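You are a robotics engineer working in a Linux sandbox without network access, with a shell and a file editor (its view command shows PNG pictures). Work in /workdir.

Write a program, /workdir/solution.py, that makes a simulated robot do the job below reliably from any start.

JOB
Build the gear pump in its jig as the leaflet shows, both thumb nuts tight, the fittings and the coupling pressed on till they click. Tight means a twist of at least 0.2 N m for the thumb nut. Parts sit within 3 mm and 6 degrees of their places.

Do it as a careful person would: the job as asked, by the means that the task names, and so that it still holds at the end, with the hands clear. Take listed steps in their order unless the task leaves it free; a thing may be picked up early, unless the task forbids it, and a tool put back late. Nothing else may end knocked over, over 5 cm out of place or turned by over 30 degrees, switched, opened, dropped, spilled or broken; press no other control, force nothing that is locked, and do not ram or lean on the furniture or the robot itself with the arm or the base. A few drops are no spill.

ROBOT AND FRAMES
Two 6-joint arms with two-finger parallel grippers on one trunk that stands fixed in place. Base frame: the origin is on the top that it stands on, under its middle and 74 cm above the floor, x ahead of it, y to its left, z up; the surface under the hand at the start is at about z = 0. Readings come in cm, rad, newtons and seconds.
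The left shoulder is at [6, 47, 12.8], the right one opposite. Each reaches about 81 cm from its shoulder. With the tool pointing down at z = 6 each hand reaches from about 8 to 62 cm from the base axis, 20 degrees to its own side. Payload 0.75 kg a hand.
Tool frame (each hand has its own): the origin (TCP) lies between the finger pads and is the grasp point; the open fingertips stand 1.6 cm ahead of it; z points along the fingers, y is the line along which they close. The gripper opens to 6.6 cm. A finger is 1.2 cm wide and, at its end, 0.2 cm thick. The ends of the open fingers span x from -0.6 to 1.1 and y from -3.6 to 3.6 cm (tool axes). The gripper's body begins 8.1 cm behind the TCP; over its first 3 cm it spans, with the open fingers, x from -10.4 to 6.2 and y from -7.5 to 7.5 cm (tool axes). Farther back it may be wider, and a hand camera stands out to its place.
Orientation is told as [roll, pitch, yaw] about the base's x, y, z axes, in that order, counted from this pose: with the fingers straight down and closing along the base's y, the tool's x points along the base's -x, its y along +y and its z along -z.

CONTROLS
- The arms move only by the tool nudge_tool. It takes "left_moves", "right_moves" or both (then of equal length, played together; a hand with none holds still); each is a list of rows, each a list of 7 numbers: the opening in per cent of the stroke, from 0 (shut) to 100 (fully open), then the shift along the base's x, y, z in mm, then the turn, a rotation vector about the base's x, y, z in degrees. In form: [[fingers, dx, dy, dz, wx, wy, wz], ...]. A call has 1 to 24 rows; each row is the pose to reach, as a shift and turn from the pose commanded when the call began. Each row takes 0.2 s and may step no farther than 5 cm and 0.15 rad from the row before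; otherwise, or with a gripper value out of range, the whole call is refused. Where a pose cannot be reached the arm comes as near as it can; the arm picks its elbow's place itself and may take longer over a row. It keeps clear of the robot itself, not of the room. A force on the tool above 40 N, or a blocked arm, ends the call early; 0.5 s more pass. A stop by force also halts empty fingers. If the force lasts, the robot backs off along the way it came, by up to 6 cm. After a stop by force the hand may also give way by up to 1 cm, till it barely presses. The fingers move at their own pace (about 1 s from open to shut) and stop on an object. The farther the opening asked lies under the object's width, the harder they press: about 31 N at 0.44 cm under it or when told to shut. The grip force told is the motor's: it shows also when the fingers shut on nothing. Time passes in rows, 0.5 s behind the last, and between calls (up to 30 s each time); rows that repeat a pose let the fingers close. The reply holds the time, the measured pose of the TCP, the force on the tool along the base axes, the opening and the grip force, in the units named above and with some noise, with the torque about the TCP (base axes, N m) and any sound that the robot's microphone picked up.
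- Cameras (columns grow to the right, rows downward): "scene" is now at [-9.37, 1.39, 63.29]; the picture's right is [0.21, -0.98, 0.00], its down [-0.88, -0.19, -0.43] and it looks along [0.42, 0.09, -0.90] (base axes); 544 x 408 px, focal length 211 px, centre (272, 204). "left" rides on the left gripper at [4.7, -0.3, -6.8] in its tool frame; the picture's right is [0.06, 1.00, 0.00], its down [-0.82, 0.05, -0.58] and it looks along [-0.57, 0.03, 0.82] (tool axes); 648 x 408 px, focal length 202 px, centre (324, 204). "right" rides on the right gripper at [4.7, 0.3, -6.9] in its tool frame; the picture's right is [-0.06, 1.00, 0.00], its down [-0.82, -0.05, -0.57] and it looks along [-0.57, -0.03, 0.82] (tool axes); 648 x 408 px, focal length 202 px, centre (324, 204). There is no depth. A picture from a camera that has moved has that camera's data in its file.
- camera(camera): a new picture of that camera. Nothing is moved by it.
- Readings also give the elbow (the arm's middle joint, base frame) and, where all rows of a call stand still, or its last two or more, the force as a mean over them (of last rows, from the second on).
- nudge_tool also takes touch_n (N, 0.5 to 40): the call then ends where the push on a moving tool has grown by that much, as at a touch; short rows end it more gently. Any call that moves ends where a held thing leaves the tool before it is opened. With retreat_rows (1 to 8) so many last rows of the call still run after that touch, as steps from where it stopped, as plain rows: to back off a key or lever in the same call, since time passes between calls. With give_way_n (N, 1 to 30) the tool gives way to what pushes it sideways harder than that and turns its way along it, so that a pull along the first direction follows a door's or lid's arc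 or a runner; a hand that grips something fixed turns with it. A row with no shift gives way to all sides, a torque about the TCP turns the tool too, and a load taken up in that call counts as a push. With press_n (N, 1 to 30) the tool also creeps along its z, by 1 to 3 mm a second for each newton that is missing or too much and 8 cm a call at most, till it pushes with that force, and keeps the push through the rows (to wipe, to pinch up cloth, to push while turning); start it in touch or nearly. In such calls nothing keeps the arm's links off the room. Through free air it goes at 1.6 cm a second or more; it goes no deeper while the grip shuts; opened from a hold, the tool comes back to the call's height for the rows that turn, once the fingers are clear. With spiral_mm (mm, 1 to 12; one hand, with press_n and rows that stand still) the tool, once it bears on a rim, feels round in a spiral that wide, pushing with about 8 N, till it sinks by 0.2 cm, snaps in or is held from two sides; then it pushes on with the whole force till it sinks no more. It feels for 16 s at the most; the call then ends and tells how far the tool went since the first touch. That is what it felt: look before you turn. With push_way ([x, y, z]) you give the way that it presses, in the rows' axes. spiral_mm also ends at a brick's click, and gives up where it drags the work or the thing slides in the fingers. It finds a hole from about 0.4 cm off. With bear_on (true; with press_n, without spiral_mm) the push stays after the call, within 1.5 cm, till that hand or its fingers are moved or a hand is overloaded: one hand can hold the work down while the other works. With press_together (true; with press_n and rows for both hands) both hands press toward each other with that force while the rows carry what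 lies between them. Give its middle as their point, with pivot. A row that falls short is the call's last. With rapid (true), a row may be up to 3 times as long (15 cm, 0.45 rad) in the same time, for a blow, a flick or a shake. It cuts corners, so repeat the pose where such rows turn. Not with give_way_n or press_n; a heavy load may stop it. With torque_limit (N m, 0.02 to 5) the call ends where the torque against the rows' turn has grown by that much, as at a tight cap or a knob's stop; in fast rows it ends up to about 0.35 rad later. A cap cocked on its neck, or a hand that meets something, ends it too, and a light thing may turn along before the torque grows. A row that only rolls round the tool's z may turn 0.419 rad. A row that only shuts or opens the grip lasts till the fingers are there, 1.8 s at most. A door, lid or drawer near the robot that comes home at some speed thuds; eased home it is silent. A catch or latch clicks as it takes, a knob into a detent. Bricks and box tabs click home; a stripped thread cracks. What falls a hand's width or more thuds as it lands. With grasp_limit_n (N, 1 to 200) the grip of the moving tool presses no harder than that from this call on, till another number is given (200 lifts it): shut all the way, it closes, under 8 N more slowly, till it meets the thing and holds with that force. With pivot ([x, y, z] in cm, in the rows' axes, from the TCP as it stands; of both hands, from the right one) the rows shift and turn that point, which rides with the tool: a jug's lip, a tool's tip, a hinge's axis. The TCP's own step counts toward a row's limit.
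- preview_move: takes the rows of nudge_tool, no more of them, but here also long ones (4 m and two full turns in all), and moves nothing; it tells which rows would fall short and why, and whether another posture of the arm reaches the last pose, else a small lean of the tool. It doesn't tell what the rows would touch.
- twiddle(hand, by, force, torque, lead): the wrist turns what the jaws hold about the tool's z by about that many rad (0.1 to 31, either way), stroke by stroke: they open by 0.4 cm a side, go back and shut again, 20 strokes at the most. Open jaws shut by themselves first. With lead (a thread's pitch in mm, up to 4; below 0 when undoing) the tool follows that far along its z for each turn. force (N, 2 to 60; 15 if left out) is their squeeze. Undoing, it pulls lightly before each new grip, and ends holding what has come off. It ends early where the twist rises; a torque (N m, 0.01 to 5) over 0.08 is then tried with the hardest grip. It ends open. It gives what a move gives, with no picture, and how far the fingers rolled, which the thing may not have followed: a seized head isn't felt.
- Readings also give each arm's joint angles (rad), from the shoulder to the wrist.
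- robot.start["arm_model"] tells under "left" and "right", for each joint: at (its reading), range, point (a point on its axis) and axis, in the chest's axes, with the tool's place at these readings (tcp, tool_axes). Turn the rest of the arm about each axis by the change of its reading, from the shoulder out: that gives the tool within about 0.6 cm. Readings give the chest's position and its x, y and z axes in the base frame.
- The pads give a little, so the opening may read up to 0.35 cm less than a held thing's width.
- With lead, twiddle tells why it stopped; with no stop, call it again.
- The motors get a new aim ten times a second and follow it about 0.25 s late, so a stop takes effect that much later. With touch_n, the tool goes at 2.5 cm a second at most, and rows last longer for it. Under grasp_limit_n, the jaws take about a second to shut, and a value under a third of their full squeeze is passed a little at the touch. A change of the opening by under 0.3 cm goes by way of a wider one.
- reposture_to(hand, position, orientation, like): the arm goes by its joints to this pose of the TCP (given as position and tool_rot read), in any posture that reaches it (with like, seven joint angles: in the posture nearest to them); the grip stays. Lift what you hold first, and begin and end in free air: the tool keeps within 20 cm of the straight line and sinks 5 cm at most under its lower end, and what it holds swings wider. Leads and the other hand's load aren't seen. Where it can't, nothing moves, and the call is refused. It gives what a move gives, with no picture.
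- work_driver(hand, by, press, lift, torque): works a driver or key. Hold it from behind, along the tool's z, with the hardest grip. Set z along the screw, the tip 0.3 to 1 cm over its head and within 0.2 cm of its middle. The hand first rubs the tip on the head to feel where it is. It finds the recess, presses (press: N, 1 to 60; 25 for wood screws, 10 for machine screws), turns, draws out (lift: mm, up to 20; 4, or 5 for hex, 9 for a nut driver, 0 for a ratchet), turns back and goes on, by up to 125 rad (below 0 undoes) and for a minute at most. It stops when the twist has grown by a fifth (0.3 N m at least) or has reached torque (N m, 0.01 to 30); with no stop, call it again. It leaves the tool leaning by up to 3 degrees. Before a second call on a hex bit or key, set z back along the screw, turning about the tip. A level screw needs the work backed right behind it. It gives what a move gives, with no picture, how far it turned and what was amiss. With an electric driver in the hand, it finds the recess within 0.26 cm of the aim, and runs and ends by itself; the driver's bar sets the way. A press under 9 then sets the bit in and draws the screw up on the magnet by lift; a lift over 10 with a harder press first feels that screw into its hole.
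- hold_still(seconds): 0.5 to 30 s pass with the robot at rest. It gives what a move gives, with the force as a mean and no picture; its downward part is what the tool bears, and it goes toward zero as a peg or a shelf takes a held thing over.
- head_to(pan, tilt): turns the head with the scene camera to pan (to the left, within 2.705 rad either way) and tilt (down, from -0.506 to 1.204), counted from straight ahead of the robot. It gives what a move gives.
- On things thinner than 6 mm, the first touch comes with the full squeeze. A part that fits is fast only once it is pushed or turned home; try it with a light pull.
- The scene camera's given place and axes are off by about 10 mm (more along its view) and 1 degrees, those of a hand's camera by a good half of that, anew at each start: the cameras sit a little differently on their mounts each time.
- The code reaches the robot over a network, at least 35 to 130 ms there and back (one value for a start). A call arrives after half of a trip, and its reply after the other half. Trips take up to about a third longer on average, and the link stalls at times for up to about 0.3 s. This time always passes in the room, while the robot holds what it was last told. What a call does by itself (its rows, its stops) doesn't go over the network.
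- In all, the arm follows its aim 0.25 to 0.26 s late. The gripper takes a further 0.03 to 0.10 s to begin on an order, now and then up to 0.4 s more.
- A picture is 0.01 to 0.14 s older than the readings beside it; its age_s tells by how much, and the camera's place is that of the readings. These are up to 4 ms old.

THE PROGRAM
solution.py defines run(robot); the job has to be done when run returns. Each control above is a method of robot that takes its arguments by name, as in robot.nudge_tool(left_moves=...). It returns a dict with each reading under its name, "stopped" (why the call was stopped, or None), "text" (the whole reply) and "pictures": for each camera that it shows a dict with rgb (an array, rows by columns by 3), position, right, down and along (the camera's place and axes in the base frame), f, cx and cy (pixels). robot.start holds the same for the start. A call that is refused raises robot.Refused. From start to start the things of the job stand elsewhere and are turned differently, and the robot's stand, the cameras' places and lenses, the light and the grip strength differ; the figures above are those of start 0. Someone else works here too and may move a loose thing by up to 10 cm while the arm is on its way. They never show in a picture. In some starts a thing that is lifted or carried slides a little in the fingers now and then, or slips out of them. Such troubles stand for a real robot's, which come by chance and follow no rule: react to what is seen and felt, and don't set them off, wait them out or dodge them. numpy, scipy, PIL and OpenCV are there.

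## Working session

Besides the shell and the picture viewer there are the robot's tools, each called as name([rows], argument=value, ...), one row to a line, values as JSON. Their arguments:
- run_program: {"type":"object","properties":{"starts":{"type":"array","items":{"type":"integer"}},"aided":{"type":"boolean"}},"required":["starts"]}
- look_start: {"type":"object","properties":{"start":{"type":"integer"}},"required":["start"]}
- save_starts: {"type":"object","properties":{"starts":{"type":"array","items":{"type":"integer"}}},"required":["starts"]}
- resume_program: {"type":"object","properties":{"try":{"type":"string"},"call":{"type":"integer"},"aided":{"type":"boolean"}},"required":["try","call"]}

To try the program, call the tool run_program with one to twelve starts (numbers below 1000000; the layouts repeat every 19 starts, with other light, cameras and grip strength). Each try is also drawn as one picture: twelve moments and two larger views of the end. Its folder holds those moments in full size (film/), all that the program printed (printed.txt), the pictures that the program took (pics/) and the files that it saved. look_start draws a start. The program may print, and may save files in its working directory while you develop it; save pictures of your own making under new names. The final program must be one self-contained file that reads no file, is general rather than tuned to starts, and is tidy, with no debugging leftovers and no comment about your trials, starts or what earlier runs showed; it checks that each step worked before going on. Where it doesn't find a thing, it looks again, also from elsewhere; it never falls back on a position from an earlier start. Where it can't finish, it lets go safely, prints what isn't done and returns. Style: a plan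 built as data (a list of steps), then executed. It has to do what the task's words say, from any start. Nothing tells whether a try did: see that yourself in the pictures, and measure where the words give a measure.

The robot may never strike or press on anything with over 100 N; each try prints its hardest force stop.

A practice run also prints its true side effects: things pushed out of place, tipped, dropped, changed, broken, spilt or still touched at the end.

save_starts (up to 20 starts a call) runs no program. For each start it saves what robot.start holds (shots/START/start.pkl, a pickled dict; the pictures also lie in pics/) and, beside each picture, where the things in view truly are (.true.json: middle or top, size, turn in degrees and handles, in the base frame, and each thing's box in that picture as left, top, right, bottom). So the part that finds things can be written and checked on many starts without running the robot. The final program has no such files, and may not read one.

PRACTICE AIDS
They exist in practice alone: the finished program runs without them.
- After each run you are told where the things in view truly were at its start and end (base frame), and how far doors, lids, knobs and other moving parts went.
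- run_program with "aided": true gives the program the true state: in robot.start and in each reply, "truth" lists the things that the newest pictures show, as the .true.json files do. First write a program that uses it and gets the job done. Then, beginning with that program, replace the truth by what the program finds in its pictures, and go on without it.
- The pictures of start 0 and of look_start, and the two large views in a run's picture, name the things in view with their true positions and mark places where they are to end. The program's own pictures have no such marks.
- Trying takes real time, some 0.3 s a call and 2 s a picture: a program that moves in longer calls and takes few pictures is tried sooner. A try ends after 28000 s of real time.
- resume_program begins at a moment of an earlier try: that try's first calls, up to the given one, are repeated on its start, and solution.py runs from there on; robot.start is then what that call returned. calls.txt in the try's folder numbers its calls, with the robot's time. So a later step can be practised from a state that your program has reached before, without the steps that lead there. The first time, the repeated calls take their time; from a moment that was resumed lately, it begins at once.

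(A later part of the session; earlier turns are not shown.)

```bash
cd /workdir; cat dev/src/a_geometry.py dev/src/b_vision.py
```

```text
"""Build the gear pump in its jig.

Lengths are in cm and angles in rad; a pose is a 4x4 matrix. The job is the list PLAN at the
end of this file. Both arms are first calibrated by looking at their own fingers and at the jig;
each part is then found, picked, measured in the hand, fitted and checked with the hand camera.
"""
from contextlib import suppress
from dataclasses import dataclass, replace
from functools import cached_property

import cv2
import numpy as np
from scipy.spatial import ConvexHull
from scipy.spatial.transform import Rotation

X, Y, Z = np.eye(3)
DOWN = np.diag([-1.0, 1.0, -1.0, 1.0])


class Trouble(Exception):
    """Something did not go as it should."""


class Lost(Trouble):
    """A thing is not where it was thought to be."""

    def __init__(self, thing, how="is not where it was"):
        super().__init__(f"the {thing.kind.name} {how}")
        self.thing = thing


class Missing(Exception):
    """The job cannot be finished."""


# ---------------------------------------------------------------- poses

def pose(shift=(0, 0, 0), turn=(0, 0, 0)):
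    shift, turn = np.broadcast_arrays(np.asarray(shift, float), np.asarray(turn, float))
    T = np.zeros(shift.shape[:-1] + (4, 4))
    T[..., :3, :3] = Rotation.from_rotvec(np.array(turn.reshape(-1, 3))).as_matrix().reshape(turn.shape + (3,))
    T[..., :3, 3] = shift
    T[..., 3, 3] = 1
    return T


def about(axis, angle):
    return pose(turn=np.multiply.outer(angle, axis))


def along(axis, length):
    return pose(np.multiply.outer(length, axis))


def inv(T):
    return np.linalg.inv(T)


def origin(T):
    return T[..., :3, 3]


def carry(T, points):
    """Points (n, 3) of the frame or frames T, in the frame that T is given in."""
    return points @ np.swapaxes(T[..., :3, :3], -1, -2) + T[..., None, :3, 3]


def moved(T, change):
    """T shifted by change[:3] and turned about its own origin by change[3:], in outer axes."""
    change = np.asarray(change, float)
    result = pose(turn=change[..., 3:]) @ T
    result[..., :3, 3] = origin(T) + change[..., :3]
    return result


def gap(A, B):
    """The change that takes A to B."""
    turn = B[..., :3, :3] @ np.swapaxes(A[..., :3, :3], -1, -2)
    turn = Rotation.from_matrix(turn.reshape(-1, 3, 3)).as_rotvec().reshape(turn.shape[:-1])
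    return np.concatenate([origin(B) - origin(A), turn], -1)


def norm(v):
    return np.linalg.norm(v, axis=-1)


def unit(v):
    return v / np.maximum(norm(v), 1e-9)[..., None]


def heading(T):
    return np.arctan2(T[1, 0], T[0, 0])


def tilt(T):
    return np.arccos(np.clip(T[..., 2, 2], -1, 1))


def wrapped(angle, period=2 * np.pi):
    return (angle + period / 2) % period - period / 2


def circle(radius, z=0.0, centre=(0, 0), count=16):
    a = (np.arange(count) + 0.5) * 2 * np.pi / count
    return np.c_[centre[0] + radius * np.cos(a), centre[1] + radius * np.sin(a), np.full(count, z)]


def lattice(*axes):
    return np.stack(np.meshgrid(*axes, indexing="ij"), -1).reshape(-1, len(axes)).astype(float)


# ---------------------------------------------------------------- shapes

class Solid:
    """A convex body, as the planes that bound it."""

    def __init__(self, corners):
        self.corners = np.asarray(corners, float)
        planes = np.unique(ConvexHull(self.corners).equations.round(6), axis=0)
        self.normals, self.offsets = planes[:, :3], planes[:, 3]

    def distance(self, points):
        return (points @ self.normals.T + self.offsets).max(-1)

    def hides(self, points, eye, margin):
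        """Which of the points cannot be seen from eye for this body, grown by margin."""
        start = points @ self.normals.T + self.offsets - margin
        rate = (eye - points) @ self.normals.T
        cut = -start / np.where(np.abs(rate) < 1e-9, 1e-9, rate)
        enter = np.where(rate <= -1e-9, cut, 0).max(1)
        leave = np.where(rate > -1e-9, cut, 1).min(1)
        return np.maximum(enter, 0) < np.minimum(leave, 1)


class Shape:
    """What a thing looks like (edges) and what room it takes (solids), in its own frame.

    An edge's side is +1 where the thing is lighter than what lies beyond the edge, -1 where it
    is darker and 0 where that is not known. Edges run anticlockwise as seen from above. One with
    a rim of +1 (upper) or -1 (lower) counts only where it is an outline; it may be rounded.
    """

    def __init__(self, spacing=0.15):
        self.spacing = spacing
        self.edges = np.zeros((0, 9))
        self.walls = []
        self.solids = []

    def add(self, points, ways, side, rim, rounding):
        ways = np.broadcast_to(ways, points.shape)
        self.edges = np.r_[self.edges, np.c_[points, ways, np.tile([side, rim, rounding], (len(points), 1))]]
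        return self

    def line(self, a, b, side=0, trim=0.0, rim=0, rounding=0.0):
        a, b = np.array(a, float), np.array(b, float)
        way, length = unit(b - a), norm(b - a) - 2 * trim
        count = max(1, round(length / self.spacing))
        return self.add(a + np.outer(trim + (np.arange(count) + 0.5) * length / count, way), way, side, rim, rounding)

    def ring(self, radius, z, centre=(0, 0), side=0, rim=0, rounding=0.0):
        points = circle(radius, z, centre, max(16, round(2 * np.pi * radius / self.spacing)))
        return self.add(points, np.cross(Z, unit(points - [*centre, z])), side, rim, rounding)

    def frame(self, half_x, half_y, z, side=0, rim=0, centre=(0, 0), trim=0.5):
        corners = list(np.array([(1, -1, 0), (1, 1, 0), (-1, 1, 0), (-1, -1, 0)]) * (half_x, half_y, 0) + (*centre, z))
        for a, b in zip(corners, corners[1:] + corners[:1]):
            self.line(a, b, side, trim, rim)
        return self

    def box(self, half_x, half_y, low, high):
        self.solids.append(Solid(lattice((-half_x, half_x), (-half_y, half_y), (low, high))))
        return self

    def post(self, radius, low, high, centre=(0, 0), rounding=0.0):
        levels = [(radius - rounding, low), (radius, low + rounding), (radius, high - rounding), (radius - rounding, high)]
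        self.solids.append(Solid(np.concatenate([circle(r, z, centre) for r, z in levels])))
        return self

    def drum(self, radius, low, high, rounding=0.0, side=0, ends=(-1, 1)):
        """A post with its outline."""
        for end in ends:
            z = high - rounding if end > 0 else low + rounding
            self.ring(radius - rounding, z, side=side, rim=end, rounding=rounding)
        self.walls.append((radius, low + rounding, high - rounding, side))
        return self.post(radius, low, high, rounding=rounding)

    def join(self, other, T, edges=True):
        if edges:
            self.edges = np.r_[self.edges, np.c_[carry(T, other.edges[:, :3]), other.edges[:, 3:6] @ T[:3, :3].T, other.edges[:, 6:]]]
        self.solids += [Solid(carry(T, solid.corners)) for solid in other.solids]
        return self

    @property
    def corners(self):
        return np.concatenate([solid.corners for solid in self.solids])

    def outline(self, eye):
        """Points, directions and sides of the edges that show from eye."""
        points, ways, sides, rims, roundings = np.split(self.edges, [3, 6, 7, 8], 1)
        sight, out = eye - points, np.cross(ways, Z)
        shown = (rims[:, 0] == 0) | (rims[:, 0] * sight[:, 2] * (sight * out).sum(1) < 0)
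        bulge = unit(np.cross(ways, sight))
        bulge *= np.sign((bulge * (out + rims * Z)).sum(1, keepdims=True))
        edges = [np.c_[points + roundings * bulge, ways * np.sign(sight[:, 2:]), sides][shown]]
        toward = eye * [1, 1, 0]
        for radius, low, high, side in self.walls:
            if norm(toward) > 1.5 * radius:
                heights = np.arange(low + 0.1, high - 0.05, self.spacing)
                for sign in (1, -1):
                    out = about(Z, sign * np.arccos(radius / norm(toward)))[:3, :3] @ unit(toward)
                    edges.append(np.c_[radius * out + np.outer(heights, Z), np.tile([0, 0, sign, side], (len(heights), 1))])
        edges = np.concatenate(edges)
        for solid in self.solids:
            edges = edges[~solid.hides(edges[:, :3], eye, -0.02)]
        return edges[:, :3], edges[:, 3:6], edges[:, 6]

    def distance(self, points):
        return np.min([solid.distance(points) for solid in self.solids], 0)


def fingers(opening):
    """Both fingers in the tool frame: the edges at their tips and what they hide."""
    shape = Shape(0.15)
    for sign in (1, -1):
        def placed(points):
            return (np.array(points) + [0, opening / 2, 0]) * [1, sign, 1]
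        front, tip, heel, back = placed(FINGER_EDGE)
        for a, b, trim in ((front, tip, 0.35), (tip, heel, 0.22), (heel, back, 0.25)):
            shape.line(*(b, a)[::sign], side=-1, trim=trim)
        shape.solids += [Solid(placed(FINGER_BLADE)), Solid(placed(FINGER_ROOT))]
    return shape


FINGER_EDGE = [(1.58, 1.835, -2), (0.8, 0.05, 1.97), (-0.16, -0.01, 1.81), (-1.57, 0.385, -2)]
FINGER_BLADE = FINGER_EDGE + [(2.3, 0.75, -5.5), (2.25, 3.3, -5.5), (-2.9, 0.75, -5.5), (-2.9, 3.1, -5.5)]
FINGER_ROOT = [(1.8, 0.55, -2.9), (1.8, 2.3, -2.9), (3.3, 0.6, -4), (3.3, 2.9, -4), (3.8, 0.8, -5.2), (3.8, 3.3, -5.2),
               (3, 0.8, -9), (3, 3.3, -9), (-2.9, 0.75, -5.5), (-2.9, 3.3, -5.5), (-2.9, 0.8, -9), (-2.9, 3.3, -9)]


# ---------------------------------------------------------------- pictures

def camera_pose(picture):
    u, _, vt = np.linalg.svd(np.array([picture["right"], picture["down"], picture["along"]], float).T)
    T = pose(picture["position"])
    T[:3, :3] = u @ vt
    return T


def ramp(values, low, high):
    return np.clip((values - low) / (high - low), 0, 1)


def unhidden(points, eye, things):
    """Which of the points show from eye past these (shape, pose) pairs."""
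    clear = np.ones(len(points), bool)
    for shape, T in things:
        local = carry(inv(T), np.r_[points, [eye]])
        for solid in shape.solids:
            clear &= ~solid.hides(local[:-1], local[-1], 0.04)
    return clear


class View:
    """A picture, the camera's pose, and the (shape, pose) pairs that may be in the way."""

    def __init__(self, picture, camera, blockers=()):
        self.rgb = np.asarray(picture["rgb"])
        self.image = cv2.GaussianBlur(self.rgb.astype(np.float32), (0, 0), 0.7)
        self.focal = picture["f"]
        self.centre = np.array([picture["cx"], picture["cy"]]) - 0.5
        self.camera = camera
        self.blockers = list(blockers)

    @cached_property
    def paints(self):
        """How much each pixel looks like each paint (up to 255), with the mat's colour as the measure."""
        pixels = self.project(lattice(np.arange(0, 50, 0.5), np.arange(-40, 40, 0.5), [0]))
        column, row = np.unique(pixels[self.inside(pixels)].astype(int), axis=0).T
        colours = self.image[row, column] + 8
        warmth = np.log(colours[:, 0] / colours[:, 2])
        colours = colours[(warmth < -0.12) & (warmth > -0.6) & (colours[:, 1] > 50)]
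        mat = np.median(colours, 0) if len(colours) > 30 else np.array([110, 127, 147])
        red, green, blue = np.moveaxis((self.image + 8) / mat * [0.865, 1, 1.155], -1, 0).astype(np.float32)
        warmth, light = np.log(red / blue), np.log((red + green + blue) / 3)
        hue, warm = (green - blue) / np.maximum(red - blue, 1e-3) + green / red, ramp(warmth, 0.17, 0.45)
        grey = ramp(warmth, -0.21, -0.11) * (1 - warm)

        def tinted(low, high):
            return warm * ramp(hue, low - 0.09, low + 0.09) * ramp(hue, high + 0.09, high - 0.09)
        paints = {"blue": ramp(warmth, -0.42, -0.62), "red": tinted(0, 0.78), "orange": tinted(0.78, 1.16),
                  "bronze": tinted(1.13, 1.43), "brass": tinted(1.4, 2.1), "steel": grey * ramp(light, -0.6, -0.25),
                  "white": grey * ramp(light, 0.05, 0.35), "mat": ramp(np.abs(warmth + 0.29), 0.17, 0.08),
                  "black": ramp(light, -0.45, -0.8) * (1 - warm) * ramp(warmth, -0.45, -0.3)}
        return {name: (255 * values).astype(np.uint8) for name, values in paints.items()}

    @cached_property
    def grain(self):
        """For each pixel, the way that the colour changes (as twice its angle), nearly full from a faint edge on."""
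        across, down = (cv2.Sobel(self.image, -1, *order, scale=1 / 8) for order in ((1, 0), (0, 1)))
        grain = np.stack([(across ** 2 - down ** 2).sum(2), 2 * (across * down).sum(2)], -1)
        return grain / (norm(grain)[..., None] + FAINT ** 2)

    def covered(self, things, margin):
        """The pixels that these (shape, pose) pairs cover, grown by a margin in pixels."""
        mask = np.zeros(self.image.shape[:2], np.uint8)
        for shape, T in things:
            for solid in shape.solids:
                local = carry(inv(self.camera) @ T, solid.corners)
                ahead, behind = local[local[:, 2] > 0.5], local[local[:, 2] <= 0.5]
                shares = (ahead[:, None, 2:] - 0.5) / (ahead[:, None, 2:] - behind[:, 2:])
                local = np.r_[ahead, (ahead[:, None] + shares * (behind - ahead[:, None])).reshape(-1, 3)]
                if len(local):
                    cv2.fillConvexPoly(mask, cv2.convexHull(np.rint(self.project(carry(self.camera, local))).astype(np.int32)), 1)
        return cv2.dilate(mask, np.ones((2 * margin + 1,) * 2, np.uint8)) > 0

    def project(self, points):
        local = (points - origin(self.camera)) @ self.camera[:3, :3]
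        return local[..., :2] / np.maximum(local[..., 2:], 0.1) * self.focal + self.centre

    def inside(self, pixels, border=4):
        return ((pixels > border) & (pixels < np.array(self.image.shape[1::-1]) - 1 - border)).all(-1)

    def sees(self, points, others=()):
        return self.inside(self.project(points)) & unhidden(points, origin(self.camera), [*self.blockers, *others])

    def read(self, image, pixels):
        """The image's nearest values at any array of pixels; 0 outside of it."""
        column, row = np.moveaxis(np.rint(pixels).astype(int), -1, 0)
        height, width = image.shape[:2]
        inside = self.inside(pixels, 0)
        return image[row.clip(0, height - 1), column.clip(0, width - 1)] * (inside if image.ndim == 2 else inside[..., None])

    def trace(self, T, points, ways):
        """Edge points as pixels, with their outward normals and how much of their length shows."""
        pixels = self.project(carry(T, points))
        tangents = self.project(carry(T, points + 0.01 * ways)) - pixels
        lengths = norm(tangents)
        return pixels, unit(tangents)[..., ::-1] * [-1, 1], lengths / lengths.max(-1, keepdims=True).clip(1e-9)

    def match(self, shape, T, reach, others=()):
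        """For each edge point in sight: the point, the nearest edge in the picture, its normal, strength and share."""
        points, ways, sides = shape.outline(origin(inv(T) @ self.camera))
        clear = self.sees(carry(T, points), others)
        points, ways, sides = points[clear], ways[clear], sides[clear]
        if not len(points):
            return points, np.zeros((0, 2)), np.zeros((0, 2)), np.zeros(0), np.zeros(0)
        pixels, normals, shares = self.trace(T, points, ways)
        steps = np.arange(-reach - 1, reach + 1.01, 0.5)
        grid = (pixels[:, None] + normals[:, None] * steps[:, None]).astype(np.float32)
        profile = cv2.remap(self.image, grid[..., 0], grid[..., 1], cv2.INTER_CUBIC, borderMode=cv2.BORDER_REPLICATE)
        change = profile[:, 2:] - profile[:, :-2]
        slope = norm(change) * (change.sum(2) * sides[:, None] <= 0)
        middle, steps = slope[:, 1:-1], steps[2:-2]
        peaks = middle * (middle >= slope[:, :-2]) * (middle >= slope[:, 2:])
        rows, best = np.arange(len(points)), np.argmax(np.sqrt(peaks) * np.exp(-0.5 * (steps / reach) ** 2), 1)
        a, b, c = (slope[rows, best + k] for k in range(3))
        offsets = steps[best] + 0.5 * np.clip(0.5 * (a - c) / np.minimum(a - 2 * b + c, -1e-6), -1, 1)
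        offsets += GLARE * change[rows, best + 1].sum(1) / np.maximum(b * 3 ** 0.5, 1e-6)
        return points, pixels + normals * offsets[:, None], normals, peaks[rows, best], shares


GLARE = 0.15        # pixels by which a light face seems to reach beyond its edge
SWELL = 0.2         # pixels by which all edges of a thing may seem to lie farther out or in
FAINT = 5.0         # the weakest change of colour per pixel that counts as an edge


@dataclass
class Fit:
    pose: np.ndarray
    covariance: np.ndarray
    information: np.ndarray     # what the edges alone tell of the pose
    support: float              # the share of the edges in sight that were found in place
    count: int                  # how many edge points were in sight
    merit: float = 0.0          # how like the thing the pictures are: over 1 where it stands out well


def spread(shift, turn, axes=np.eye(4)):
    """The covariance of a pose, from standard deviations along and about the given axes."""
    return turned(np.diag(np.r_[np.broadcast_to(shift, 3), np.broadcast_to(turn, 3)] ** 2), axes)


def turned(covariance, T):
    """The covariance of a pose given in T's axes, in the axes that T is given in."""
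    R = np.kron(np.eye(2), T[:3, :3])
    return R @ covariance @ R.T


def pivoted(covariance, T, point):
    """The covariance of the pose T, from that of its shift and turn about one of its points."""
    lever = np.eye(6)
    lever[:3, 3:] = np.cross(np.eye(3), T[:3, :3] @ point)
    return lever @ covariance @ lever.T


def best_of(fits):
    return max(fits, key=lambda found: found.merit)


def fit(views, shape, expected, covariance, start=None, reaches=(4, 3, 2, 1.5), others=()):
    """The pose near the expected one at which the shape's edges lie on those in the pictures."""
    T, prior = expected if start is None else start, inv(covariance)
    for reach in reaches:
        matches = [view.match(shape, T, reach, others) for view in views]
        strength, lengths = (np.concatenate([match[k] for match in matches]) for k in (3, 4))
        swell = 0.0
        for scale in (reach / 2, reach / 3, reach / 4):
            misses, slopes = [], []
            for view, (points, pixels, normals, *_) in zip(views, matches):
                world = carry(T, points)
                local = carry(inv(view.camera), world)
                depth = np.maximum(local[:, 2:], 0.1)
                pull = np.c_[normals, -(normals * local[:, :2] / depth).sum(1)] * view.focal / depth
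                pull = pull @ view.camera[:3, :3].T
                misses.append(((pixels - view.project(world)) * normals).sum(1))
                slopes.append(np.c_[pull, np.cross(world - origin(T), pull)])
            misses, slopes = np.concatenate(misses), np.concatenate(slopes)
            weights = (strength > FAINT) * np.minimum(strength / 20, 1) * lengths / (1 + ((misses - swell) / scale) ** 2) / 0.6 ** 2
            shares = weights / (weights.sum() + SWELL ** -2)
            weighted = (slopes - shares @ slopes).T * weights
            information = weighted @ slopes
            step = np.linalg.solve(information + prior, weighted @ misses + prior @ gap(T, expected))
            T, swell = moved(T, step), shares @ (misses - slopes @ step)
    found = (strength > FAINT) & (np.abs(misses) < 0.7)
    return Fit(T, inv(information + prior), information, found @ lengths / max(lengths.sum(), 1e-9), len(found))


def climb(score, expected, covariance, count=400):
    """The pose that scores best, by ever narrower sampling round the expected one."""
    random, root = np.random.default_rng(0), np.linalg.cholesky(covariance)
    best = np.zeros((1, 6))
    for width, size in ((1.2, count), (0.5, count // 2), (0.25, 300), (0.12, 200), (0.06, 100)):
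        draws = np.r_[best, best[random.integers(len(best), size=size)] + random.normal(size=(size, 6)) * width]
        scores = score(moved(expected, draws @ root.T)) - 0.004 * (draws ** 2).sum(1)
        best = draws[np.argsort(-scores)[:8]]
    return moved(expected, root @ best[0])


def contrast(view, shape, T, width):
    """A score for poses near T: how far the edges with a known side show it, that many pixels out."""
    points, ways, sides = shape.outline(origin(inv(T) @ view.camera))
    chosen = np.flatnonzero(view.sees(carry(T, points)) & (sides != 0))
    chosen = chosen[::max(1, len(chosen) // 120)]
    points, ways, sides = points[chosen], ways[chosen], sides[chosen]
    light = cv2.GaussianBlur(np.log(view.image.sum(2) + 30), (0, 0), width / 2)

    def score(poses):
        pixels, normals, _ = view.trace(poses, points, ways)
        out = normals * width
        steps = (view.read(light, pixels - out) - view.read(light, pixels + out)) * view.inside(pixels, width + 1)
        return np.clip(steps * sides, -0.5, 0.5).sum(-1) / max(len(points), 1)
    return score


def likeness(view, kind, T, blur, others=()):
    """A score for poses near T: how well the picture's edges and paints agree with the kind's."""
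    eye = origin(inv(T) @ view.camera)
    points, ways, _ = kind.shape.outline(eye)
    chosen = np.flatnonzero(view.sees(carry(T, points), others))
    shown = min(len(chosen) / max(0.3 * len(points), 1), 1)
    chosen = chosen[np.random.default_rng(0).permutation(len(chosen))[:90]]
    points, ways, grain = points[chosen], ways[chosen], cv2.GaussianBlur(view.grain, (0, 0), blur)
    marks = kind.marks if tilt(T) < 0.3 or kind.turns < 12 else kind.silhouette(eye)
    marks = [(paint, spots[view.sees(carry(T, spots), others)], weight) for paint, spots, weight in marks]

    def score(poses):
        total = np.zeros(len(poses))
        if len(points):
            pixels, normals, lengths = view.trace(poses, points, ways)
            doubled = np.stack([normals[..., 0] ** 2 - normals[..., 1] ** 2, 2 * normals[..., 0] * normals[..., 1]], -1)
            total += ((view.read(grain, pixels) * doubled).sum(-1) * lengths).sum(-1) / lengths.sum(-1)
        for paint, spots, weight in marks:
            if len(spots):
                painted = view.read(view.paints[paint], view.project(carry(poses, spots))).mean(-1) / 255
                total += (0.6 if weight > 0 else 0.3) * weight * painted
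        return shown * total
    return score


def joint_likeness(views, kind, T, blur, others=()):
    scores = [likeness(view, kind, T, blur, others) for view in views]
    return lambda poses: np.mean([score(poses) for score in scores], 0)


def recognise(views, kind, expected, covariance, others=()):
    """Search for a thing round its expected pose. Returns its fit, with how like it the pictures are there."""
    reach = np.sqrt(covariance[:3, :3].trace()) * views[0].focal / norm(origin(expected) - origin(views[0].camera))
    score = joint_likeness(views, kind, expected, np.clip(reach / 6, 1, 2.5), others)
    start = climb(score, expected, covariance, int(np.clip(150 * reach, 400, 2000)))
    found = fit(views, kind.shape, expected, covariance, start, (3, 2, 1.5), others)
    found.merit = joint_likeness(views, kind, found.pose, 0.8, others)(found.pose[None])[0]
    return found
```

```bash
cd /workdir; cat dev/src/c_parts.py
```

```text
# ---------------------------------------------------------------- the things on the bench

STUDS = [(0, 5.4), (0, -5.4)]
DOWEL_HOLES = [(1.6, 3.9), (1.6, -3.9)]
DRIVE_HOLE, IDLER_HOLE = (0, 1.52), (0, -1.52)
INLET_PORT, OUTLET_PORT = (-1.8, 0), (1.8, 0)
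PLATE_TOP, BASE_TOP, HOUSING_TOP, COVER_TOP, STUD_TOP = 0.8, 3.0, 4.5, 5.7, 6.7
TOOTH = np.pi / 6


def jig_shape():
    """The jig with the pump's base in it. The dowel holes lie toward x."""
    shape = Shape(0.3).box(5, 11, 0, PLATE_TOP).box(2.7, 6.7, PLATE_TOP, BASE_TOP)
    shape.frame(5, 11, PLATE_TOP, side=-1, rim=1).frame(5, 11, 0, side=-1).frame(2.7, 6.7, BASE_TOP, side=1)
    for centre in STUDS:
        shape.post(0.42, BASE_TOP, STUD_TOP, centre)
    for centre in DOWEL_HOLES:
        shape.ring(0.49, BASE_TOP, centre, side=-1)
    for centre in (DRIVE_HOLE, IDLER_HOLE):
        shape.ring(0.59, BASE_TOP, centre, side=-1)
    return shape


def gear_shape(low):
    shape, top = Shape().post(1.75, low, low + 1.4), low + 1.4
    flank = np.array([(1.14, -0.17, top), (1.45, -0.18, top), (1.75, -0.05, top)])
    corners = carry(about(Z, TOOTH * np.arange(12)), np.r_[flank, flank[::-1] * [1, -1, 1]]).reshape(-1, 3)
    for index in range(72):
        if index % 6 != 2:
            shape.line(corners[index - 72], corners[index - 71], side=1)
    return shape


def plate_shape(height):
    shape = Shape(0.2).box(2.7, 6.7, 0, height).frame(2.7, 6.7, height).frame(2.7, 6.7, 0)
    for centres, radius in ((STUDS, 0.53), (DOWEL_HOLES, 0.49)):
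        for centre in centres:
            shape.ring(radius, height, centre)
    return shape


def housing_shape():
    shape = plate_shape(1.5)
    for centre in (DRIVE_HOLE, IDLER_HOLE):
        rim = Shape(0.2).ring(1.82, 1.5, centre).edges
        shape.edges = np.r_[shape.edges, rim[rim[:, 1] * centre[1] > 0.6]]
    return shape


def cover_shape():
    return plate_shape(1.2).ring(0.87, 1.2, DRIVE_HOLE).ring(0.59, 1.2, IDLER_HOLE).ring(0.56, 1.2, INLET_PORT)


def fitting_shape(stub):
    return Shape().drum(0.65, 0.8, 3.1, 0.18).drum(stub, 0, 0.9, 0.05, ends=[-1]).ring(0.42, 3.1)


def collar_shape(radius, neck, height, hole):
    shape = Shape().drum(radius, neck, height, 0.05, ends=[-1]).drum(0.8, 0, neck + 0.1, 0.05, ends=[-1])
    return shape.ring(radius - 0.02, height).ring(hole, height, side=-1).ring(hole, 0, side=-1)


def rest_shape():
    shape, rib = Shape().box(4.5, 1.8, 0, 0.4).frame(4.5, 1.8, 0.4, side=1), Shape().box(0.6, 1.8, 0, 1.2)
    return shape.join(rib, pose(2.6 * X)).join(rib, pose(-2.6 * X))


def hull(corners):
    shape = Shape()
    shape.solids.append(Solid(corners))
    return shape


def hand_points(opening):
    """Points all over the gripper, in the tool frame."""
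    points = [lattice((-3.2, 0, 3.2), np.linspace(-7.5, 7.5, 7), (-8.1, -11.5)),
              lattice((3.5, 6.3), (-1.3, 1.3), (-5.8, -8.5)),
              lattice((-10.4, -8, -5), (-2.5, 0, 2.5), (-10, -12.5, -15)),
              circle(3.5, -16, count=8), circle(3.5, -21, count=8)]
    for z in (1.85, 1.4, 0.9, 0.3, -0.4, -1.2, -2, -3, -4, -5.5):
        back, front, inner, outer = (np.interp(-z, (-1.9, 2, 4, 5.5), values) for values in (
            (-0.2, -1.6, -2.3, -2.9), (0.8, 1.6, 3.3, 3.8), (0, 0.4, 0.6, 0.75), (0.2, 1.85, 2.8, 3.3)))
        sides = opening / 2 + np.linspace(inner, outer, 2 if z > 0 else 3)
        points.append(lattice(np.linspace(back, front, 4), np.r_[sides, -sides], [z]))
    return np.concatenate(points)


def clearance(poses, points, obstacles, enough=4.0):
    """For each pose, how far the points that it carries stay from the (shape, pose) obstacles."""
    world = carry(poses, points)
    least = np.full(world.shape[:-1], float(enough))
    for shape, T in obstacles:
        corners = carry(T, shape.corners)
        near = ((world > corners.min(0) - enough) & (world < corners.max(0) + enough)).all(-1)
        if near.any():
            least[near] = np.minimum(least[near], shape.distance(carry(inv(T), world[near])))
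    return least.min(-1)


def round_marks(paint, z, inner, outer):
    """Paint that shows on these circles, and not on those."""
    return [(paint, np.concatenate([circle(radius, z, count=12) for radius in radii]), weight)
            for radii, weight in ((inner, 1), (outer, -1))]


def border(half_x, half_y, z, centre=(0, 0)):
    return Shape(min(half_x, half_y, 2) / 2).frame(half_x, half_y, z, centre=centre, trim=0).edges[:, :3]


def box_marks(paint, half_x, half_y, z, weight=1.0):
    return [(paint, border(half_x - 0.5, half_y - 0.5, z), weight), (paint, border(half_x + 0.8, half_y + 0.8, z), -weight)]


@dataclass(eq=False)
class Kind:
    """A sort of thing. Its frame has its origin under its middle and z up, as it is fitted."""
    name: str
    shape: Shape
    marks: list                 # (paint, points at one height, weight)
    turns: int = 24             # in how many ways round it is the same; 24 if it is round
    width: float = 0.0          # between the fingers
    grip: float = 0.0           # how high on it they pinch
    bearings: tuple = (0,)      # how the tool may be turned to it about z
    steepest: float = 0.53      # how far the tool may lean
    pinch: tuple = (0.3, 0, 1.55)   # where the fingers hold it, in the tool frame
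    flips: bool = False         # whether it is the same upside down

    def __post_init__(self):
        self.pinch = np.array(self.pinch)
        self.radius, self.height = norm(self.shape.corners[:, :2]).max(), self.shape.corners[:, 2].max()
        self.spins = about(Z, np.arange(self.turns) * 2 * np.pi / self.turns)
        self.round = self.turns == 24
        self.middle = np.array([0, 0, self.height / 2])
        self.flip = pose(self.height * Z, np.pi * X)
        self.lying = pose(self.radius * Z, np.pi / 2 * Y) @ pose(-self.middle)

    def silhouette(self, eye):
        """Marks for any pose: its paint within its outline as seen from eye, and not just outside."""
        core, halo = [], []
        for solid in self.shape.solids:
            centre = solid.corners.mean(0)
            spokes = solid.corners[::3] - centre
            core += [centre + 0.75 * spokes, centre + spokes * [0.6, 0.6, 0.25]]
            halo += [centre + spokes + 0.5 * np.sign(spokes) * Z, centre + spokes * [1, 1, 0.5] + 0.5 * unit(spokes * [1, 1, 0])]
        halo = np.concatenate(halo)
        free = ~np.any([solid.hides(2 * halo - eye, eye, 0.25) for solid in self.shape.solids], 0)
        return [(self.marks[0][0], np.concatenate(core), 1), (self.marks[0][0], halo[free], -1)]

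    def blot(self):
        """This kind with marks by which it shows on a chart however it lies."""
        if self.turns < 12:
            return self
        size = np.hypot(self.radius, self.height / 2)
        return replace(self, marks=round_marks(self.marks[0][0], min(self.radius, self.height / 2), [0.7 * self.radius], [size + 0.7]))

    def attitudes(self):
        """Poses, with its middle at the origin, that come near any way in which it may have landed."""
        yaws = about(Z, np.arange(24) * np.pi / 12)
        if self.turns < 12:
            turns = [yaws @ pose(turn=lean) for lean in 0.3 * np.array([0 * X, X, -X, Y, -Y])]
        else:
            slants = np.pi / 6 * np.arange(1, 4 if self.flips else 6)
            turns = [about(Z, [0] if self.round else TOOTH * np.arange(3) / 3)] + [yaws[::2] @ about(Y, slant) for slant in slants]
            turns += [] if self.flips else [about(Y, [np.pi])]
        return np.concatenate(turns) @ pose(-self.middle)


@dataclass(eq=False)
class Thing:
    kind: Kind
    pose: np.ndarray            # on the bench, or in the tool frame while it is held
    doubt: np.ndarray           # the covariance of that pose
    fitted: bool = False


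MAST = hull(np.r_[circle(2.8, 12), circle(2.8, 50, (-10, 0))]).post(5.5, 0, 3).post(4.3, 0, 14)
ARM_FOOT = Shape().post(12, 0, 2.5).post(8, 0, 16)
JIG = jig_shape()
STAND = Kind("jig", JIG, box_marks("black", 5, 11, PLATE_TOP, 0.7) + box_marks("steel", 2.7, 6.7, BASE_TOP, 0.3), 2)
LEAFLET = Kind("leaflet", hull(np.r_[lattice((0, 19.3), (-21, 21), [0]), lattice([13.4], (-21, 21), [26.5])]),
               [("steel", lattice([1], range(-20, 21), [2]), 0.6), ("steel", lattice([1], (-23, -22, 22, 23), [2]), -0.1),
                ("mat", lattice([-1], range(-20, 21), [0]), 0.4)], 1)
CARTON = Kind("carton", Shape().box(7, 10, 0, 11), box_marks("bronze", 7, 10, 11), 2)
SHAFT_BLOCK = Kind("shaft block", Shape().box(8.8, 2.3, 0, 1.8).frame(8.8, 2.3, 1.8, side=1), box_marks("white", 8.8, 2.3, 1.8), 2)
FITTING_BLOCK = Kind("fitting block", Shape().box(7, 2.3, 0, 1.8).frame(7, 2.3, 1.8, side=1), box_marks("white", 7, 2.3, 1.8), 2)
REST = Kind("ribbed rest", rest_shape(), box_marks("white", 4.5, 1.8, 0.5), 2)

CROSSWISE = (np.pi / 2, -np.pi / 2)
LABELS = [("red", border(0.3, 0.6, 1.2, (1.8, -1.9)), 0.5), ("blue", border(0.3, 0.5, 1.2, (-1.8, -1.8)), 0.3)]
AXLE = Kind("idler axle", Shape().drum(0.5, 0, 3.8, 0.15).ring(0.38, 3.79, side=1), round_marks("steel", 3.8, [0.2], [1.1]), 24, 1.0, 2.7, flips=True)
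DOWEL = Kind("dowel", Shape().drum(0.4, 0, 3.6, 0.12, side=-1), round_marks("black", 3.2, [0.2], [1.1]), 24, 0.8, 2.6, flips=True)
DRIVE_GEAR = Kind("drive gear", gear_shape(1.1).drum(0.5, 0, 6.2, 0.15), round_marks("steel", 2.5, [0.8, 1.1], [2.3]), 12, 1.0, 4.6, (0, TOOTH / 2))
IDLER_GEAR = Kind("idler gear", gear_shape(0).ring(0.52, 1.4, side=-1), round_marks("bronze", 1.4, [0.9, 1.3], [2.3]), 12, 3.4, 0.7, (TOOTH / 2,), 0.36, flips=True)
HOUSING = Kind("housing", housing_shape(), box_marks("blue", 2.7, 6.7, 1.5), 1, 5.4, 0.75, CROSSWISE)
COVER = Kind("cover", cover_shape(), box_marks("steel", 2.7, 6.7, 1.2, 0.6) + LABELS, 1, 5.4, 0.6, CROSSWISE)
WASHER = Kind("washer", Shape().drum(1.0, 0, 0.3, 0.05).ring(0.46, 0.3), round_marks("steel", 0.3, [0.75], [1.5]), 24, 2.0, 0.1, steepest=0.36, flips=True)
BUSH = Kind("bush", collar_shape(1.1, 1.0, 2.0, 0.52), round_marks("bronze", 2.0, [0.8], [1.8]), 24, 2.2, 1.5)
NUT = Kind("thumb nut", collar_shape(1.33, 1.2, 2.4, 0.44), round_marks("brass", 2.4, [0.9], [2.0]), 24, 2.66, 1.8, steepest=0.05, pinch=(0, 0, 1.1))
INLET = Kind("inlet fitting", fitting_shape(0.49), round_marks("blue", 2.3, [0.45], [1.4]), 24, 1.3, 2.2)
OUTLET = Kind("outlet fitting", fitting_shape(0.39), round_marks("red", 2.3, [0.45], [1.4]), 24, 1.3, 2.2)
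COUPLING = Kind("coupling", Shape().drum(1.24, 0, 3.0, 0.09).ring(0.54, 0, side=-1), round_marks("orange", 3.0, [0.4, 0.9], [2.0]), 24, 2.5, 2.2)
STOCK = [HOUSING, COVER, SHAFT_BLOCK, FITTING_BLOCK, REST, NUT, NUT, COUPLING, IDLER_GEAR, BUSH,
         INLET, OUTLET, DRIVE_GEAR, AXLE, DOWEL, DOWEL, WASHER, WASHER]     # the easiest to tell come first
```

```bash
cd /workdir; cat dev/src/d_arm.py dev/src/e_bench.py
```

```text
# ---------------------------------------------------------------- an arm

JOINT_LOW = np.array([-2.9, -1.2, 0.5, -2.0, 0.35, -2.95])
JOINT_HIGH = np.array([2.9, 1.35, 2.75, 2.0, 2.14, 2.95])
STIFFNESS = np.array([290, 290, 400, 40, 40, 40])    # N m per rad
ERROR_SPREAD = np.r_[[0.04] * 6, [0.25] * 3, [0.01] * 3, [0.08] * 3, [0.006] * 3]
STROKE = 6.6


class Arm:
    """One arm with its gripper and camera.

    Joint values are: heading, upper arm, elbow, forearm roll, wrist pitch, tool roll, as read.
    `errors` (joint zeros, shoulder pose, tool pose) turn these into the true pose of the tool.
    """

    def __init__(self, robot, side):
        self.robot, self.side = robot, side
        model = robot.start["arm_model"][side]
        points = np.array(model["point"] + [model["tcp"]])[[1, 3, 5, 7]]
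        self.shoulder = points[0] + robot.start["chest position"]
        self.links = norm(np.diff(points, axis=0))
        self.errors, self.offsets = np.zeros(18), [np.zeros(6)]
        self.grip, self.load, self.heard = 100.0, None, ""
        self.take(robot.start)
        self.lose_aim()
        self.lens = robot.start["pictures"][side]
        self.told_mount = inv(self.told) @ camera_pose(self.lens)
        self.mount = self.told_mount

    def chain(self, q):
        a, b, c, d, e, f = np.moveaxis(q, -1, 0)
        upper, fore, hand = (along(Z, length) for length in self.links)
        return (pose(self.shoulder) @ about(Z, a) @ about(Y, b) @ upper @ about(Y, c) @ fore
                @ about(Z, d) @ about(Y, e) @ about(Z, f) @ hand)

    def unchain(self, T):
        upper, fore, hand = self.links
        wrist = origin(T) - hand * T[..., :3, 2] - self.shoulder
        a = np.arctan2(wrist[..., 1], wrist[..., 0])
        c = np.arccos(np.clip((norm(wrist) ** 2 - upper ** 2 - fore ** 2) / (2 * upper * fore), -1, 1))
        b = np.arctan2(norm(wrist[..., :2]), wrist[..., 2]) - np.arctan2(fore * np.sin(c), upper + fore * np.cos(c))
        M = about(Y, -b - c) @ about(Z, -a) @ T
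        return np.stack([a, b, c, np.arctan2(M[..., 1, 2], M[..., 0, 2]), tilt(M), np.arctan2(M[..., 2, 1], -M[..., 2, 0])], -1)

    def footing(self, errors):
        return pose(self.shoulder + errors[6:9], errors[9:12]) @ pose(-self.shoulder)

    def tool_at(self, q, errors=None):
        errors = self.errors if errors is None else errors
        return self.footing(errors) @ self.chain(q + errors[:6]) @ pose(errors[12:15], errors[15:])

    def joints_for(self, T):
        errors = self.errors
        return self.unchain(inv(self.footing(errors)) @ T @ inv(pose(errors[12:15], errors[15:]))) - errors[:6]

    def room(self, q):
        """How far the joints stay from their limits; below 0 where the arm cannot go."""
        room = np.minimum(q - JOINT_LOW, JOINT_HIGH - q).min(-1)
        return np.minimum(room, q[..., 2] + self.errors[2] - 0.4)

    def friction(self, q):
        """How far each joint's aim leads it before it moves; the shoulder's grows with the reach."""
        reach = self.links[0] * np.sin(q[1]) + self.links[1] * np.sin(q[1] + q[2])
        return np.array([2.5, np.interp(reach, (16, 38, 56), (9, 18, 21)), 5, 2.5, 3.5, 3]) * 1e-3

    @property
    def tool(self):
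        return self.tool_at(self.joints)

    def take(self, reply):
        T = pose(reply[self.side + "_position"])
        T[:3, :3] = Rotation.from_euler("xyz", reply[self.side + "_tool_rot"]).as_matrix()
        self.told = T @ DOWN
        self.joints = self.unchain(self.told @ moved(pose(), np.median(self.offsets, 0)))
        self.opening = reply[self.side + "_gripper_width"]
        self.heard += str(reply.get("heard") or "")
        self.reply = reply

    def lose_aim(self):
        self.aim, self.ways, self.aim_known = self.joints, np.zeros(6), False

    def fix_aim(self):
        """In free air, command the pose that is read, so that the aim of the joints is known again."""
        if not self.aim_known:
            self.lose_aim()
            position, orientation = (list(self.reply[self.side + key]) for key in ("_position", "_tool_rot"))
            with suppress(self.robot.Refused):
                self.take(self.robot.reposture_to(hand=self.side, position=position, orientation=orientation))
                self.aim_known = True

    def send(self, aims, **options):
        """Aim the joints at these values in turn. False if the move is cut short."""
        rows = gap(self.chain(self.aim), self.chain(aims))
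        rows = [[float(self.grip), *(10 * row[:3]).tolist(), *np.degrees(row[3:]).tolist()] for row in rows]
        self.take(self.robot.nudge_tool(**{self.side + "_moves": rows}, **options))
        self.aim, whole = aims[-1], not self.reply["stopped"] and not any("out of reach" in key for key in self.reply)
        if not whole:
            self.lose_aim()
        if self.load and self.grip == 0 and self.opening < max(self.load.kind.width - 0.7, 0.35):
            raise Lost(self.load, "has left the fingers")
        return whole

    def follow(self, path, **options):
        """Go through these joint values, leading each joint by its friction. False if cut short."""
        ways, mark, aims = self.ways, self.joints, [self.aim]
        lead = self.aim - mark - ways * self.friction(mark)
        for q in path:
            going = np.abs(q - mark) > 0.0008
            ways, mark = np.where(going, np.sign(q - mark), ways), np.where(going, q, mark)
            aim = q + lead + ways * self.friction(q)
            step = gap(self.chain(aims[-1]), self.chain(aim))
            aims += list(np.linspace(aims[-1], aim, int(max(norm(step[:3]) / 4.6, norm(step[3:]) / 0.14)) + 2)[1:])
        self.ways = ways
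        return all(self.send(np.array(aims[first:first + 24]), **options) for first in range(1, len(aims), 24))

    def swing(self, *goals):
        """Go by the joints through these values, easing into the last."""
        path, start = [], self.joints
        for goal in goals:
            poses = self.chain(np.linspace(start, goal, 9))
            steps = gap(poses[:-1], poses[1:])
            count = int(8 * max(norm(steps[:, :3]).max() / 4.2, norm(steps[:, 3:]).max() / 0.13)) + 1
            path += list(np.linspace(start, goal, count + 1)[1:])
            start = goal
        last = path[-2] if len(path) > 1 else self.joints
        return self.follow(path[:-1] + [last + share * (start - last) for share in (0.65, 0.9, 1)])

    def line(self, goal, pace=1.5, **options):
        """Go straight to this true pose, by at most pace per row."""
        start = self.tool
        change = gap(start, goal)
        count = int(max(norm(change[:3]) / pace, norm(change[3:]) / 0.1)) + 1
        shares = np.r_[np.arange(1, count), count - 0.3, count] / count
        return self.follow(self.joints_for(moved(start, np.outer(shares, change))), **options)

    def trim(self, goal, point, within, drop=0.0):
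        """Bring a point of the tool over where goal has it, and down by drop, by the joints that can be trusted with it."""
        spot, scale = pose(point), 1 / np.array([within, within, 0.1 if drop else 0.3, 0.015, 0.015, 0.012])
        here, choices = self.tool @ spot, lattice(*[(0, 1)] * 6)[1:]
        wanted = (gap(here, goal @ spot) * [1, 1, 0, 1, 1, 1] - np.r_[drop * Z, 0, 0, 0]) * scale
        slopes = (gap(here, self.tool_at(self.joints + 1e-4 * np.eye(6)) @ spot) / 1e-4 * scale).T
        steps = np.linalg.pinv(slopes * choices[:, None]) @ wanted
        ways = np.where((np.arange(6) == 1) & (drop > 0), 1, self.ways)
        doubt = choices * (0.001 + 0.4 * self.friction(self.joints) * np.abs(np.sign(steps) - ways))
        cost = ((steps @ slopes.T - wanted) ** 2).sum(1) + doubt ** 2 @ (slopes ** 2).sum(0)
        shares = (0.35, 0.7, 0.92, 1) if drop > 0.35 else (0.7, 1)
        return self.follow(self.joints + np.outer(shares, steps[np.argmin(cost)]))

    def settle(self, goal, point, within=0.05, tries=3):
        """Trim till a point of the tool is over where goal has it. Returns its miss."""
        for attempt in range(tries + 1):
            miss = gap(self.tool @ pose(point), goal @ pose(point))
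            if attempt == tries or max(norm(miss[:2]) / within, norm(miss[3:]) / 0.016) < 1:
                return miss
            self.trim(goal, point, within)

    def lower(self, goal, point, stride=0.7, push=0.55):
        """Go down to goal in steps, or till the aim is that far beyond what holds the tool up.

        Returns how far above goal the point stays.
        """
        def height():
            return gap(goal @ pose(point), self.tool @ pose(point))[2]
        rest, owed, left = self.aim - self.joints, 0.0, height()
        while left > 0.08 and owed < push:
            step = 0.3 if owed else min(left, stride)
            going = self.trim(self.tool if owed else goal, point, 0.05, step)
            progress, left = left - height(), height()
            if not going:
                return left
            owed = owed + step - progress if progress < 0.5 * step else 0.0
            rest = rest if owed else self.aim - self.joints
        if owed:
            self.shove(self.joints + rest - self.aim)
        return left

    def roll(self, angle, pace, **options):
        """Turn the last joint alone to that angle, by at most pace per row. False if cut short."""
        aims = np.linspace(self.aim, np.r_[self.aim[:5], angle], int(abs(angle - self.aim[5]) / pace) + 2)[1:]
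        self.ways[5] = np.sign(angle - self.aim[5])
        return all(self.send(aims[first:first + 24], **options) for first in range(0, len(aims), 24))

    def shove(self, change):
        """Move the aim by this change of the joints, whether or not the arm can follow."""
        return self.send(self.aim + np.outer((0.5, 1), change))

    def bend(self, force, point):
        """How far the aim must lead the joints for a point of the tool to press down with that force."""
        heights = origin(self.tool_at(self.joints + 1e-4 * np.eye(7, 6)) @ pose(point))[:, 2]
        return -force * (heights[:6] - heights[6]) / 1e-2 / STIFFNESS

    def set_opening(self, width):
        self.grip = float(np.clip(100 * width / STROKE, 0, 100))
        self.shove(np.zeros(6))

    def look(self):
        picture = self.robot.camera(camera=self.side)["pictures"][self.side]
        told = camera_pose(picture) @ inv(self.told_mount)
        self.offsets.append(gap(pose(), inv(self.told) @ told))
        self.joints = self.unchain(told)
        view = View(picture, self.tool @ self.mount, [(fingers(self.opening), self.tool)])
        view.joints = self.joints
        return view

    def field(self):
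        """The camera's view in the tool frame, past the open fingers."""
        return View(self.lens, self.mount, [(fingers(STROKE), pose())])

    def find_mount(self, pictures):
        """Learn where the camera truly sits from pictures of the open fingers."""
        views, shape = [View(picture, self.told_mount) for picture in pictures], fingers(STROKE)
        shape.solids, covariance = [], spread((0.45, 0.4, 0.6), 0.007)
        scores = [contrast(view, shape, pose(), 2.5) for view in views]
        start = climb(lambda poses: np.mean([score(poses) for score in scores], 0), pose(), covariance)
        found = fit(views, shape, pose(), covariance, start, (6, 4, 3, 2, 1.5))
        self.mount = inv(found.pose) @ self.told_mount
        return found.support > 0.6


# ---------------------------------------------------------------- the bench

class Bench:
    """The robot's arms and what it knows of the things before it."""

    def __init__(self, robot):
        self.robot = robot
        self.arms = [Arm(robot, side) for side in ("left", "right")]
        self.furniture = [(MAST, pose())] + [(ARM_FOOT, pose(arm.shoulder * [1, 1, 0])) for arm in self.arms]
        self.random = np.random.default_rng(0)
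        self.jig = pose()
        self.sightings = []
        self.scenery = []
        self.things = []        # all that stands or lies about; what an arm holds is its load

    def obstacles(self, but=None):
        return self.furniture + [(JIG, self.jig)] + [(thing.kind.shape, thing.pose) for thing in self.things if thing is not but]

    # ------------------------------------------------------------ getting about

    def raised(self, arm, q, height):
        """Joints that hold the tool as q does but that high, nearer to the shoulder if need be."""
        T = arm.tool_at(q)
        inward = unit((arm.shoulder - origin(T)) * [1, 1, 0])
        poses = pose(Z * max(0, height - T[2, 3]) + np.outer(np.arange(14), inward)) @ T
        options = arm.joints_for(poses)
        good = (arm.room(options) > 0) & (np.abs(options[:, 5] - q[5]) < 1)
        return options[np.argmax(good)] if good.any() else q

    def travel(self, arm, goal):
        """Go to these joint values by the shortest of a few routes that keeps clear of everything."""
        arm.fix_aim()
        points = hand_points(max(arm.opening, arm.grip * STROKE / 100))[::2]
        points = np.r_[points, carry(arm.load.pose, arm.load.kind.shape.corners)] if arm.load else points
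        obstacles, start = self.obstacles(), arm.joints

        def leeway(joints):
            poses = arm.tool_at(joints)
            return np.minimum(clearance(poses, points, obstacles), carry(poses, points)[..., 2].min(-1))

        routes = [[goal]]
        for height in (12, 16, 21):
            up, over = self.raised(arm, start, height), self.raised(arm, goal, height)
            middle = (up + over) / 2
            inner = arm.joints_for(pose(np.r_[24, arm.shoulder[1] * 0.4, height + 3]) @ DOWN)
            routes += [[up, goal], [over, goal], [up, over, goal], [up, np.r_[inner[:5], middle[5]], over, goal]]
        ends, merits = leeway(np.array([start, goal])), []
        for route in routes:
            stops = [start, *route]
            joints = np.concatenate([np.linspace(a, b, 3 + int(25 * np.abs(b - a).max())) for a, b in zip(stops, stops[1:])])
            way = origin(arm.tool_at(joints))
            wanted = np.minimum(ends[0] + 0.3 * norm(way - way[0]), ends[1] + 0.3 * norm(way - way[-1])) - 0.2
            merits.append((leeway(joints) - np.minimum(wanted, 3)).min())
            if merits[-1] >= 0:
                break
        if not arm.swing(*routes[np.argmax(merits)]):
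            raise Trouble(f"the {arm.side} arm was stopped on its way")

    def park(self, arm):
        goal = arm.joints_for(pose((33, arm.shoulder[1], 25)) @ DOWN)
        if np.abs(goal - arm.joints)[:5].max() > 0.15:
            self.travel(arm, np.r_[goal[:5], np.clip(arm.joints[5], -1.6, 1.6)])

    def take_turn(self, arm):
        for other in self.arms:
            if other is not arm:
                self.park(other)
        return arm

    def vantages(self, arm, places, marks=None, room=4.5):
        """Joints that hold the open hand at these places, turned at random, with room about it and the marks in sight."""
        leans, yaws = self.random.uniform(-0.4, 0.4, places.shape) * [1, 1, 0], self.random.uniform(-np.pi, np.pi, len(places))
        poses = pose(places, leans) @ about(Z, yaws) @ DOWN
        joints = arm.joints_for(poses)
        keep = (arm.room(joints) > 0.05) & (np.abs(joints[:, 3]) < 0.7)
        if marks is not None:
            seen = arm.field().sees(carry(inv(poses), marks).reshape(-1, 3))
            keep &= seen.reshape(len(poses), -1).mean(1) > 0.9
        keep[keep] = clearance(poses[keep], hand_points(STROKE)[::2], self.obstacles(), room + 0.5) > room
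        return joints[keep]

    def look_from(self, arm, joints):
        self.take_turn(arm).grip = 100.0
        self.travel(arm, joints)
        return arm.look()

    # ------------------------------------------------------------ calibration

    def jig_misses(self, arm, joints, seen, values):
        """How far the jig, seen from the tool at these joints, lies from where the values have it."""
        return gap(pose((*values[18:20], 0), Z * values[20]), arm.tool_at(joints, values[:18]) @ seen)

    def jig_slopes(self, arm, joints, seen):
        values = np.r_[arm.errors, self.jig[:2, 3], heading(self.jig)]
        misses = self.jig_misses(arm, joints, seen, values)
        slopes = [self.jig_misses(arm, joints, seen, values + 1e-5 * step) - misses for step in np.eye(21)]
        return misses, np.stack(slopes, -1) / 1e-5

    def learn(self, arm, view, found):
        """Add a sighting of the jig and work out both arms' errors and the jig's place anew."""
        blur = spread(0.05, 0.002)
        weight = inv(np.eye(6) + found.information @ blur) @ found.information
        self.sightings.append((arm, view.joints, inv(view.camera @ inv(arm.mount)) @ found.pose, weight))
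        prior = np.r_[ERROR_SPREAD, ERROR_SPREAD, 3, 3, 0.3] ** -2.0
        for _ in range(3):
            normal = np.diag(prior)
            pull = -prior * np.r_[self.arms[0].errors, self.arms[1].errors, 0, 0, 0]
            for index, each in enumerate(self.arms):
                own = [sighting[1:] for sighting in self.sightings if sighting[0] is each]
                if own:
                    joints, seen, weights = map(np.array, zip(*own))
                    misses, slopes = self.jig_slopes(each, joints, seen)
                    weights = weights / (1 + np.einsum("ni,nij,nj->n", misses, weights, misses) / 30)[:, None, None] ** (_ > 1)
                    columns = np.r_[18 * index + np.arange(18), 36, 37, 38]
                    normal[np.ix_(columns, columns)] += np.einsum("nia,nij,njb->ab", slopes, weights, slopes, optimize=True)
                    pull[columns] -= np.einsum("nia,nij,nj->a", slopes, weights, misses)
            change = np.linalg.solve(normal, pull)
            for index, each in enumerate(self.arms):
                each.errors = each.errors + change[18 * index:18 * index + 18]
            self.jig = moved(self.jig, np.r_[change[36:38], 0, 0, 0, change[38]])
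        self.covariance = inv(normal)

    def doubt(self, arm):
        """The covariance of this arm's errors and of the jig's place."""
        if not self.sightings:
            return np.diag(np.r_[ERROR_SPREAD, 1.5, 1.5, 0.05] ** 2)
        columns = np.r_[18 * self.arms.index(arm) + np.arange(18), 36, 37, 38]
        return self.covariance[np.ix_(columns, columns)]

    def calibrate(self, arm, looks=7):
        """Look at the jig from the places that tell most about the arm's errors. Returns the views."""
        shifts = self.random.uniform((-24, -30, 13), (10, 30, 22), (2500, 3))
        marks = carry(self.jig, lattice((-4, 0, 4), (-9, -3, 3, 9), [1.5]))
        joints, views = self.vantages(self.take_turn(arm), origin(self.jig) + shifts[norm(shifts) < 30], marks), []
        blur, done = spread(0.08, 0.004), 0
        for _ in range(2 * looks):
            poses = arm.tool_at(joints)
            slopes = self.jig_slopes(arm, joints, inv(poses) @ self.jig)[1]
            gain = np.linalg.slogdet(slopes @ self.doubt(arm) @ np.swapaxes(slopes, 1, 2) + blur)[1]
            gain -= 0.25 * np.abs(joints - arm.joints).max(1)
            if not done:
                gain = -norm((origin(poses @ arm.mount) - origin(self.jig))[:, :2])
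            choice = np.argmax(gain)
            view, joints = self.look_from(arm, joints[choice]), np.delete(joints, choice, 0)
            slopes = self.jig_slopes(arm, view.joints, inv(arm.tool) @ self.jig)[1]
            covariance = slopes @ self.doubt(arm) @ slopes.T + 2 * blur
            start = climb(contrast(view, JIG, self.jig, 6 if not done else 3), self.jig, covariance, count=400 if done else 1500)
            found = fit([view], JIG, self.jig, 4 * covariance, start, (6, 4, 3, 2, 1.5))
            if found.support > 0.55 and found.count > 100:
                self.learn(arm, view, found)
                views.append(view)
                done += 1
            if done == looks:
                return views
        raise Trouble(f"the {arm.side} camera could not make out the jig")
```

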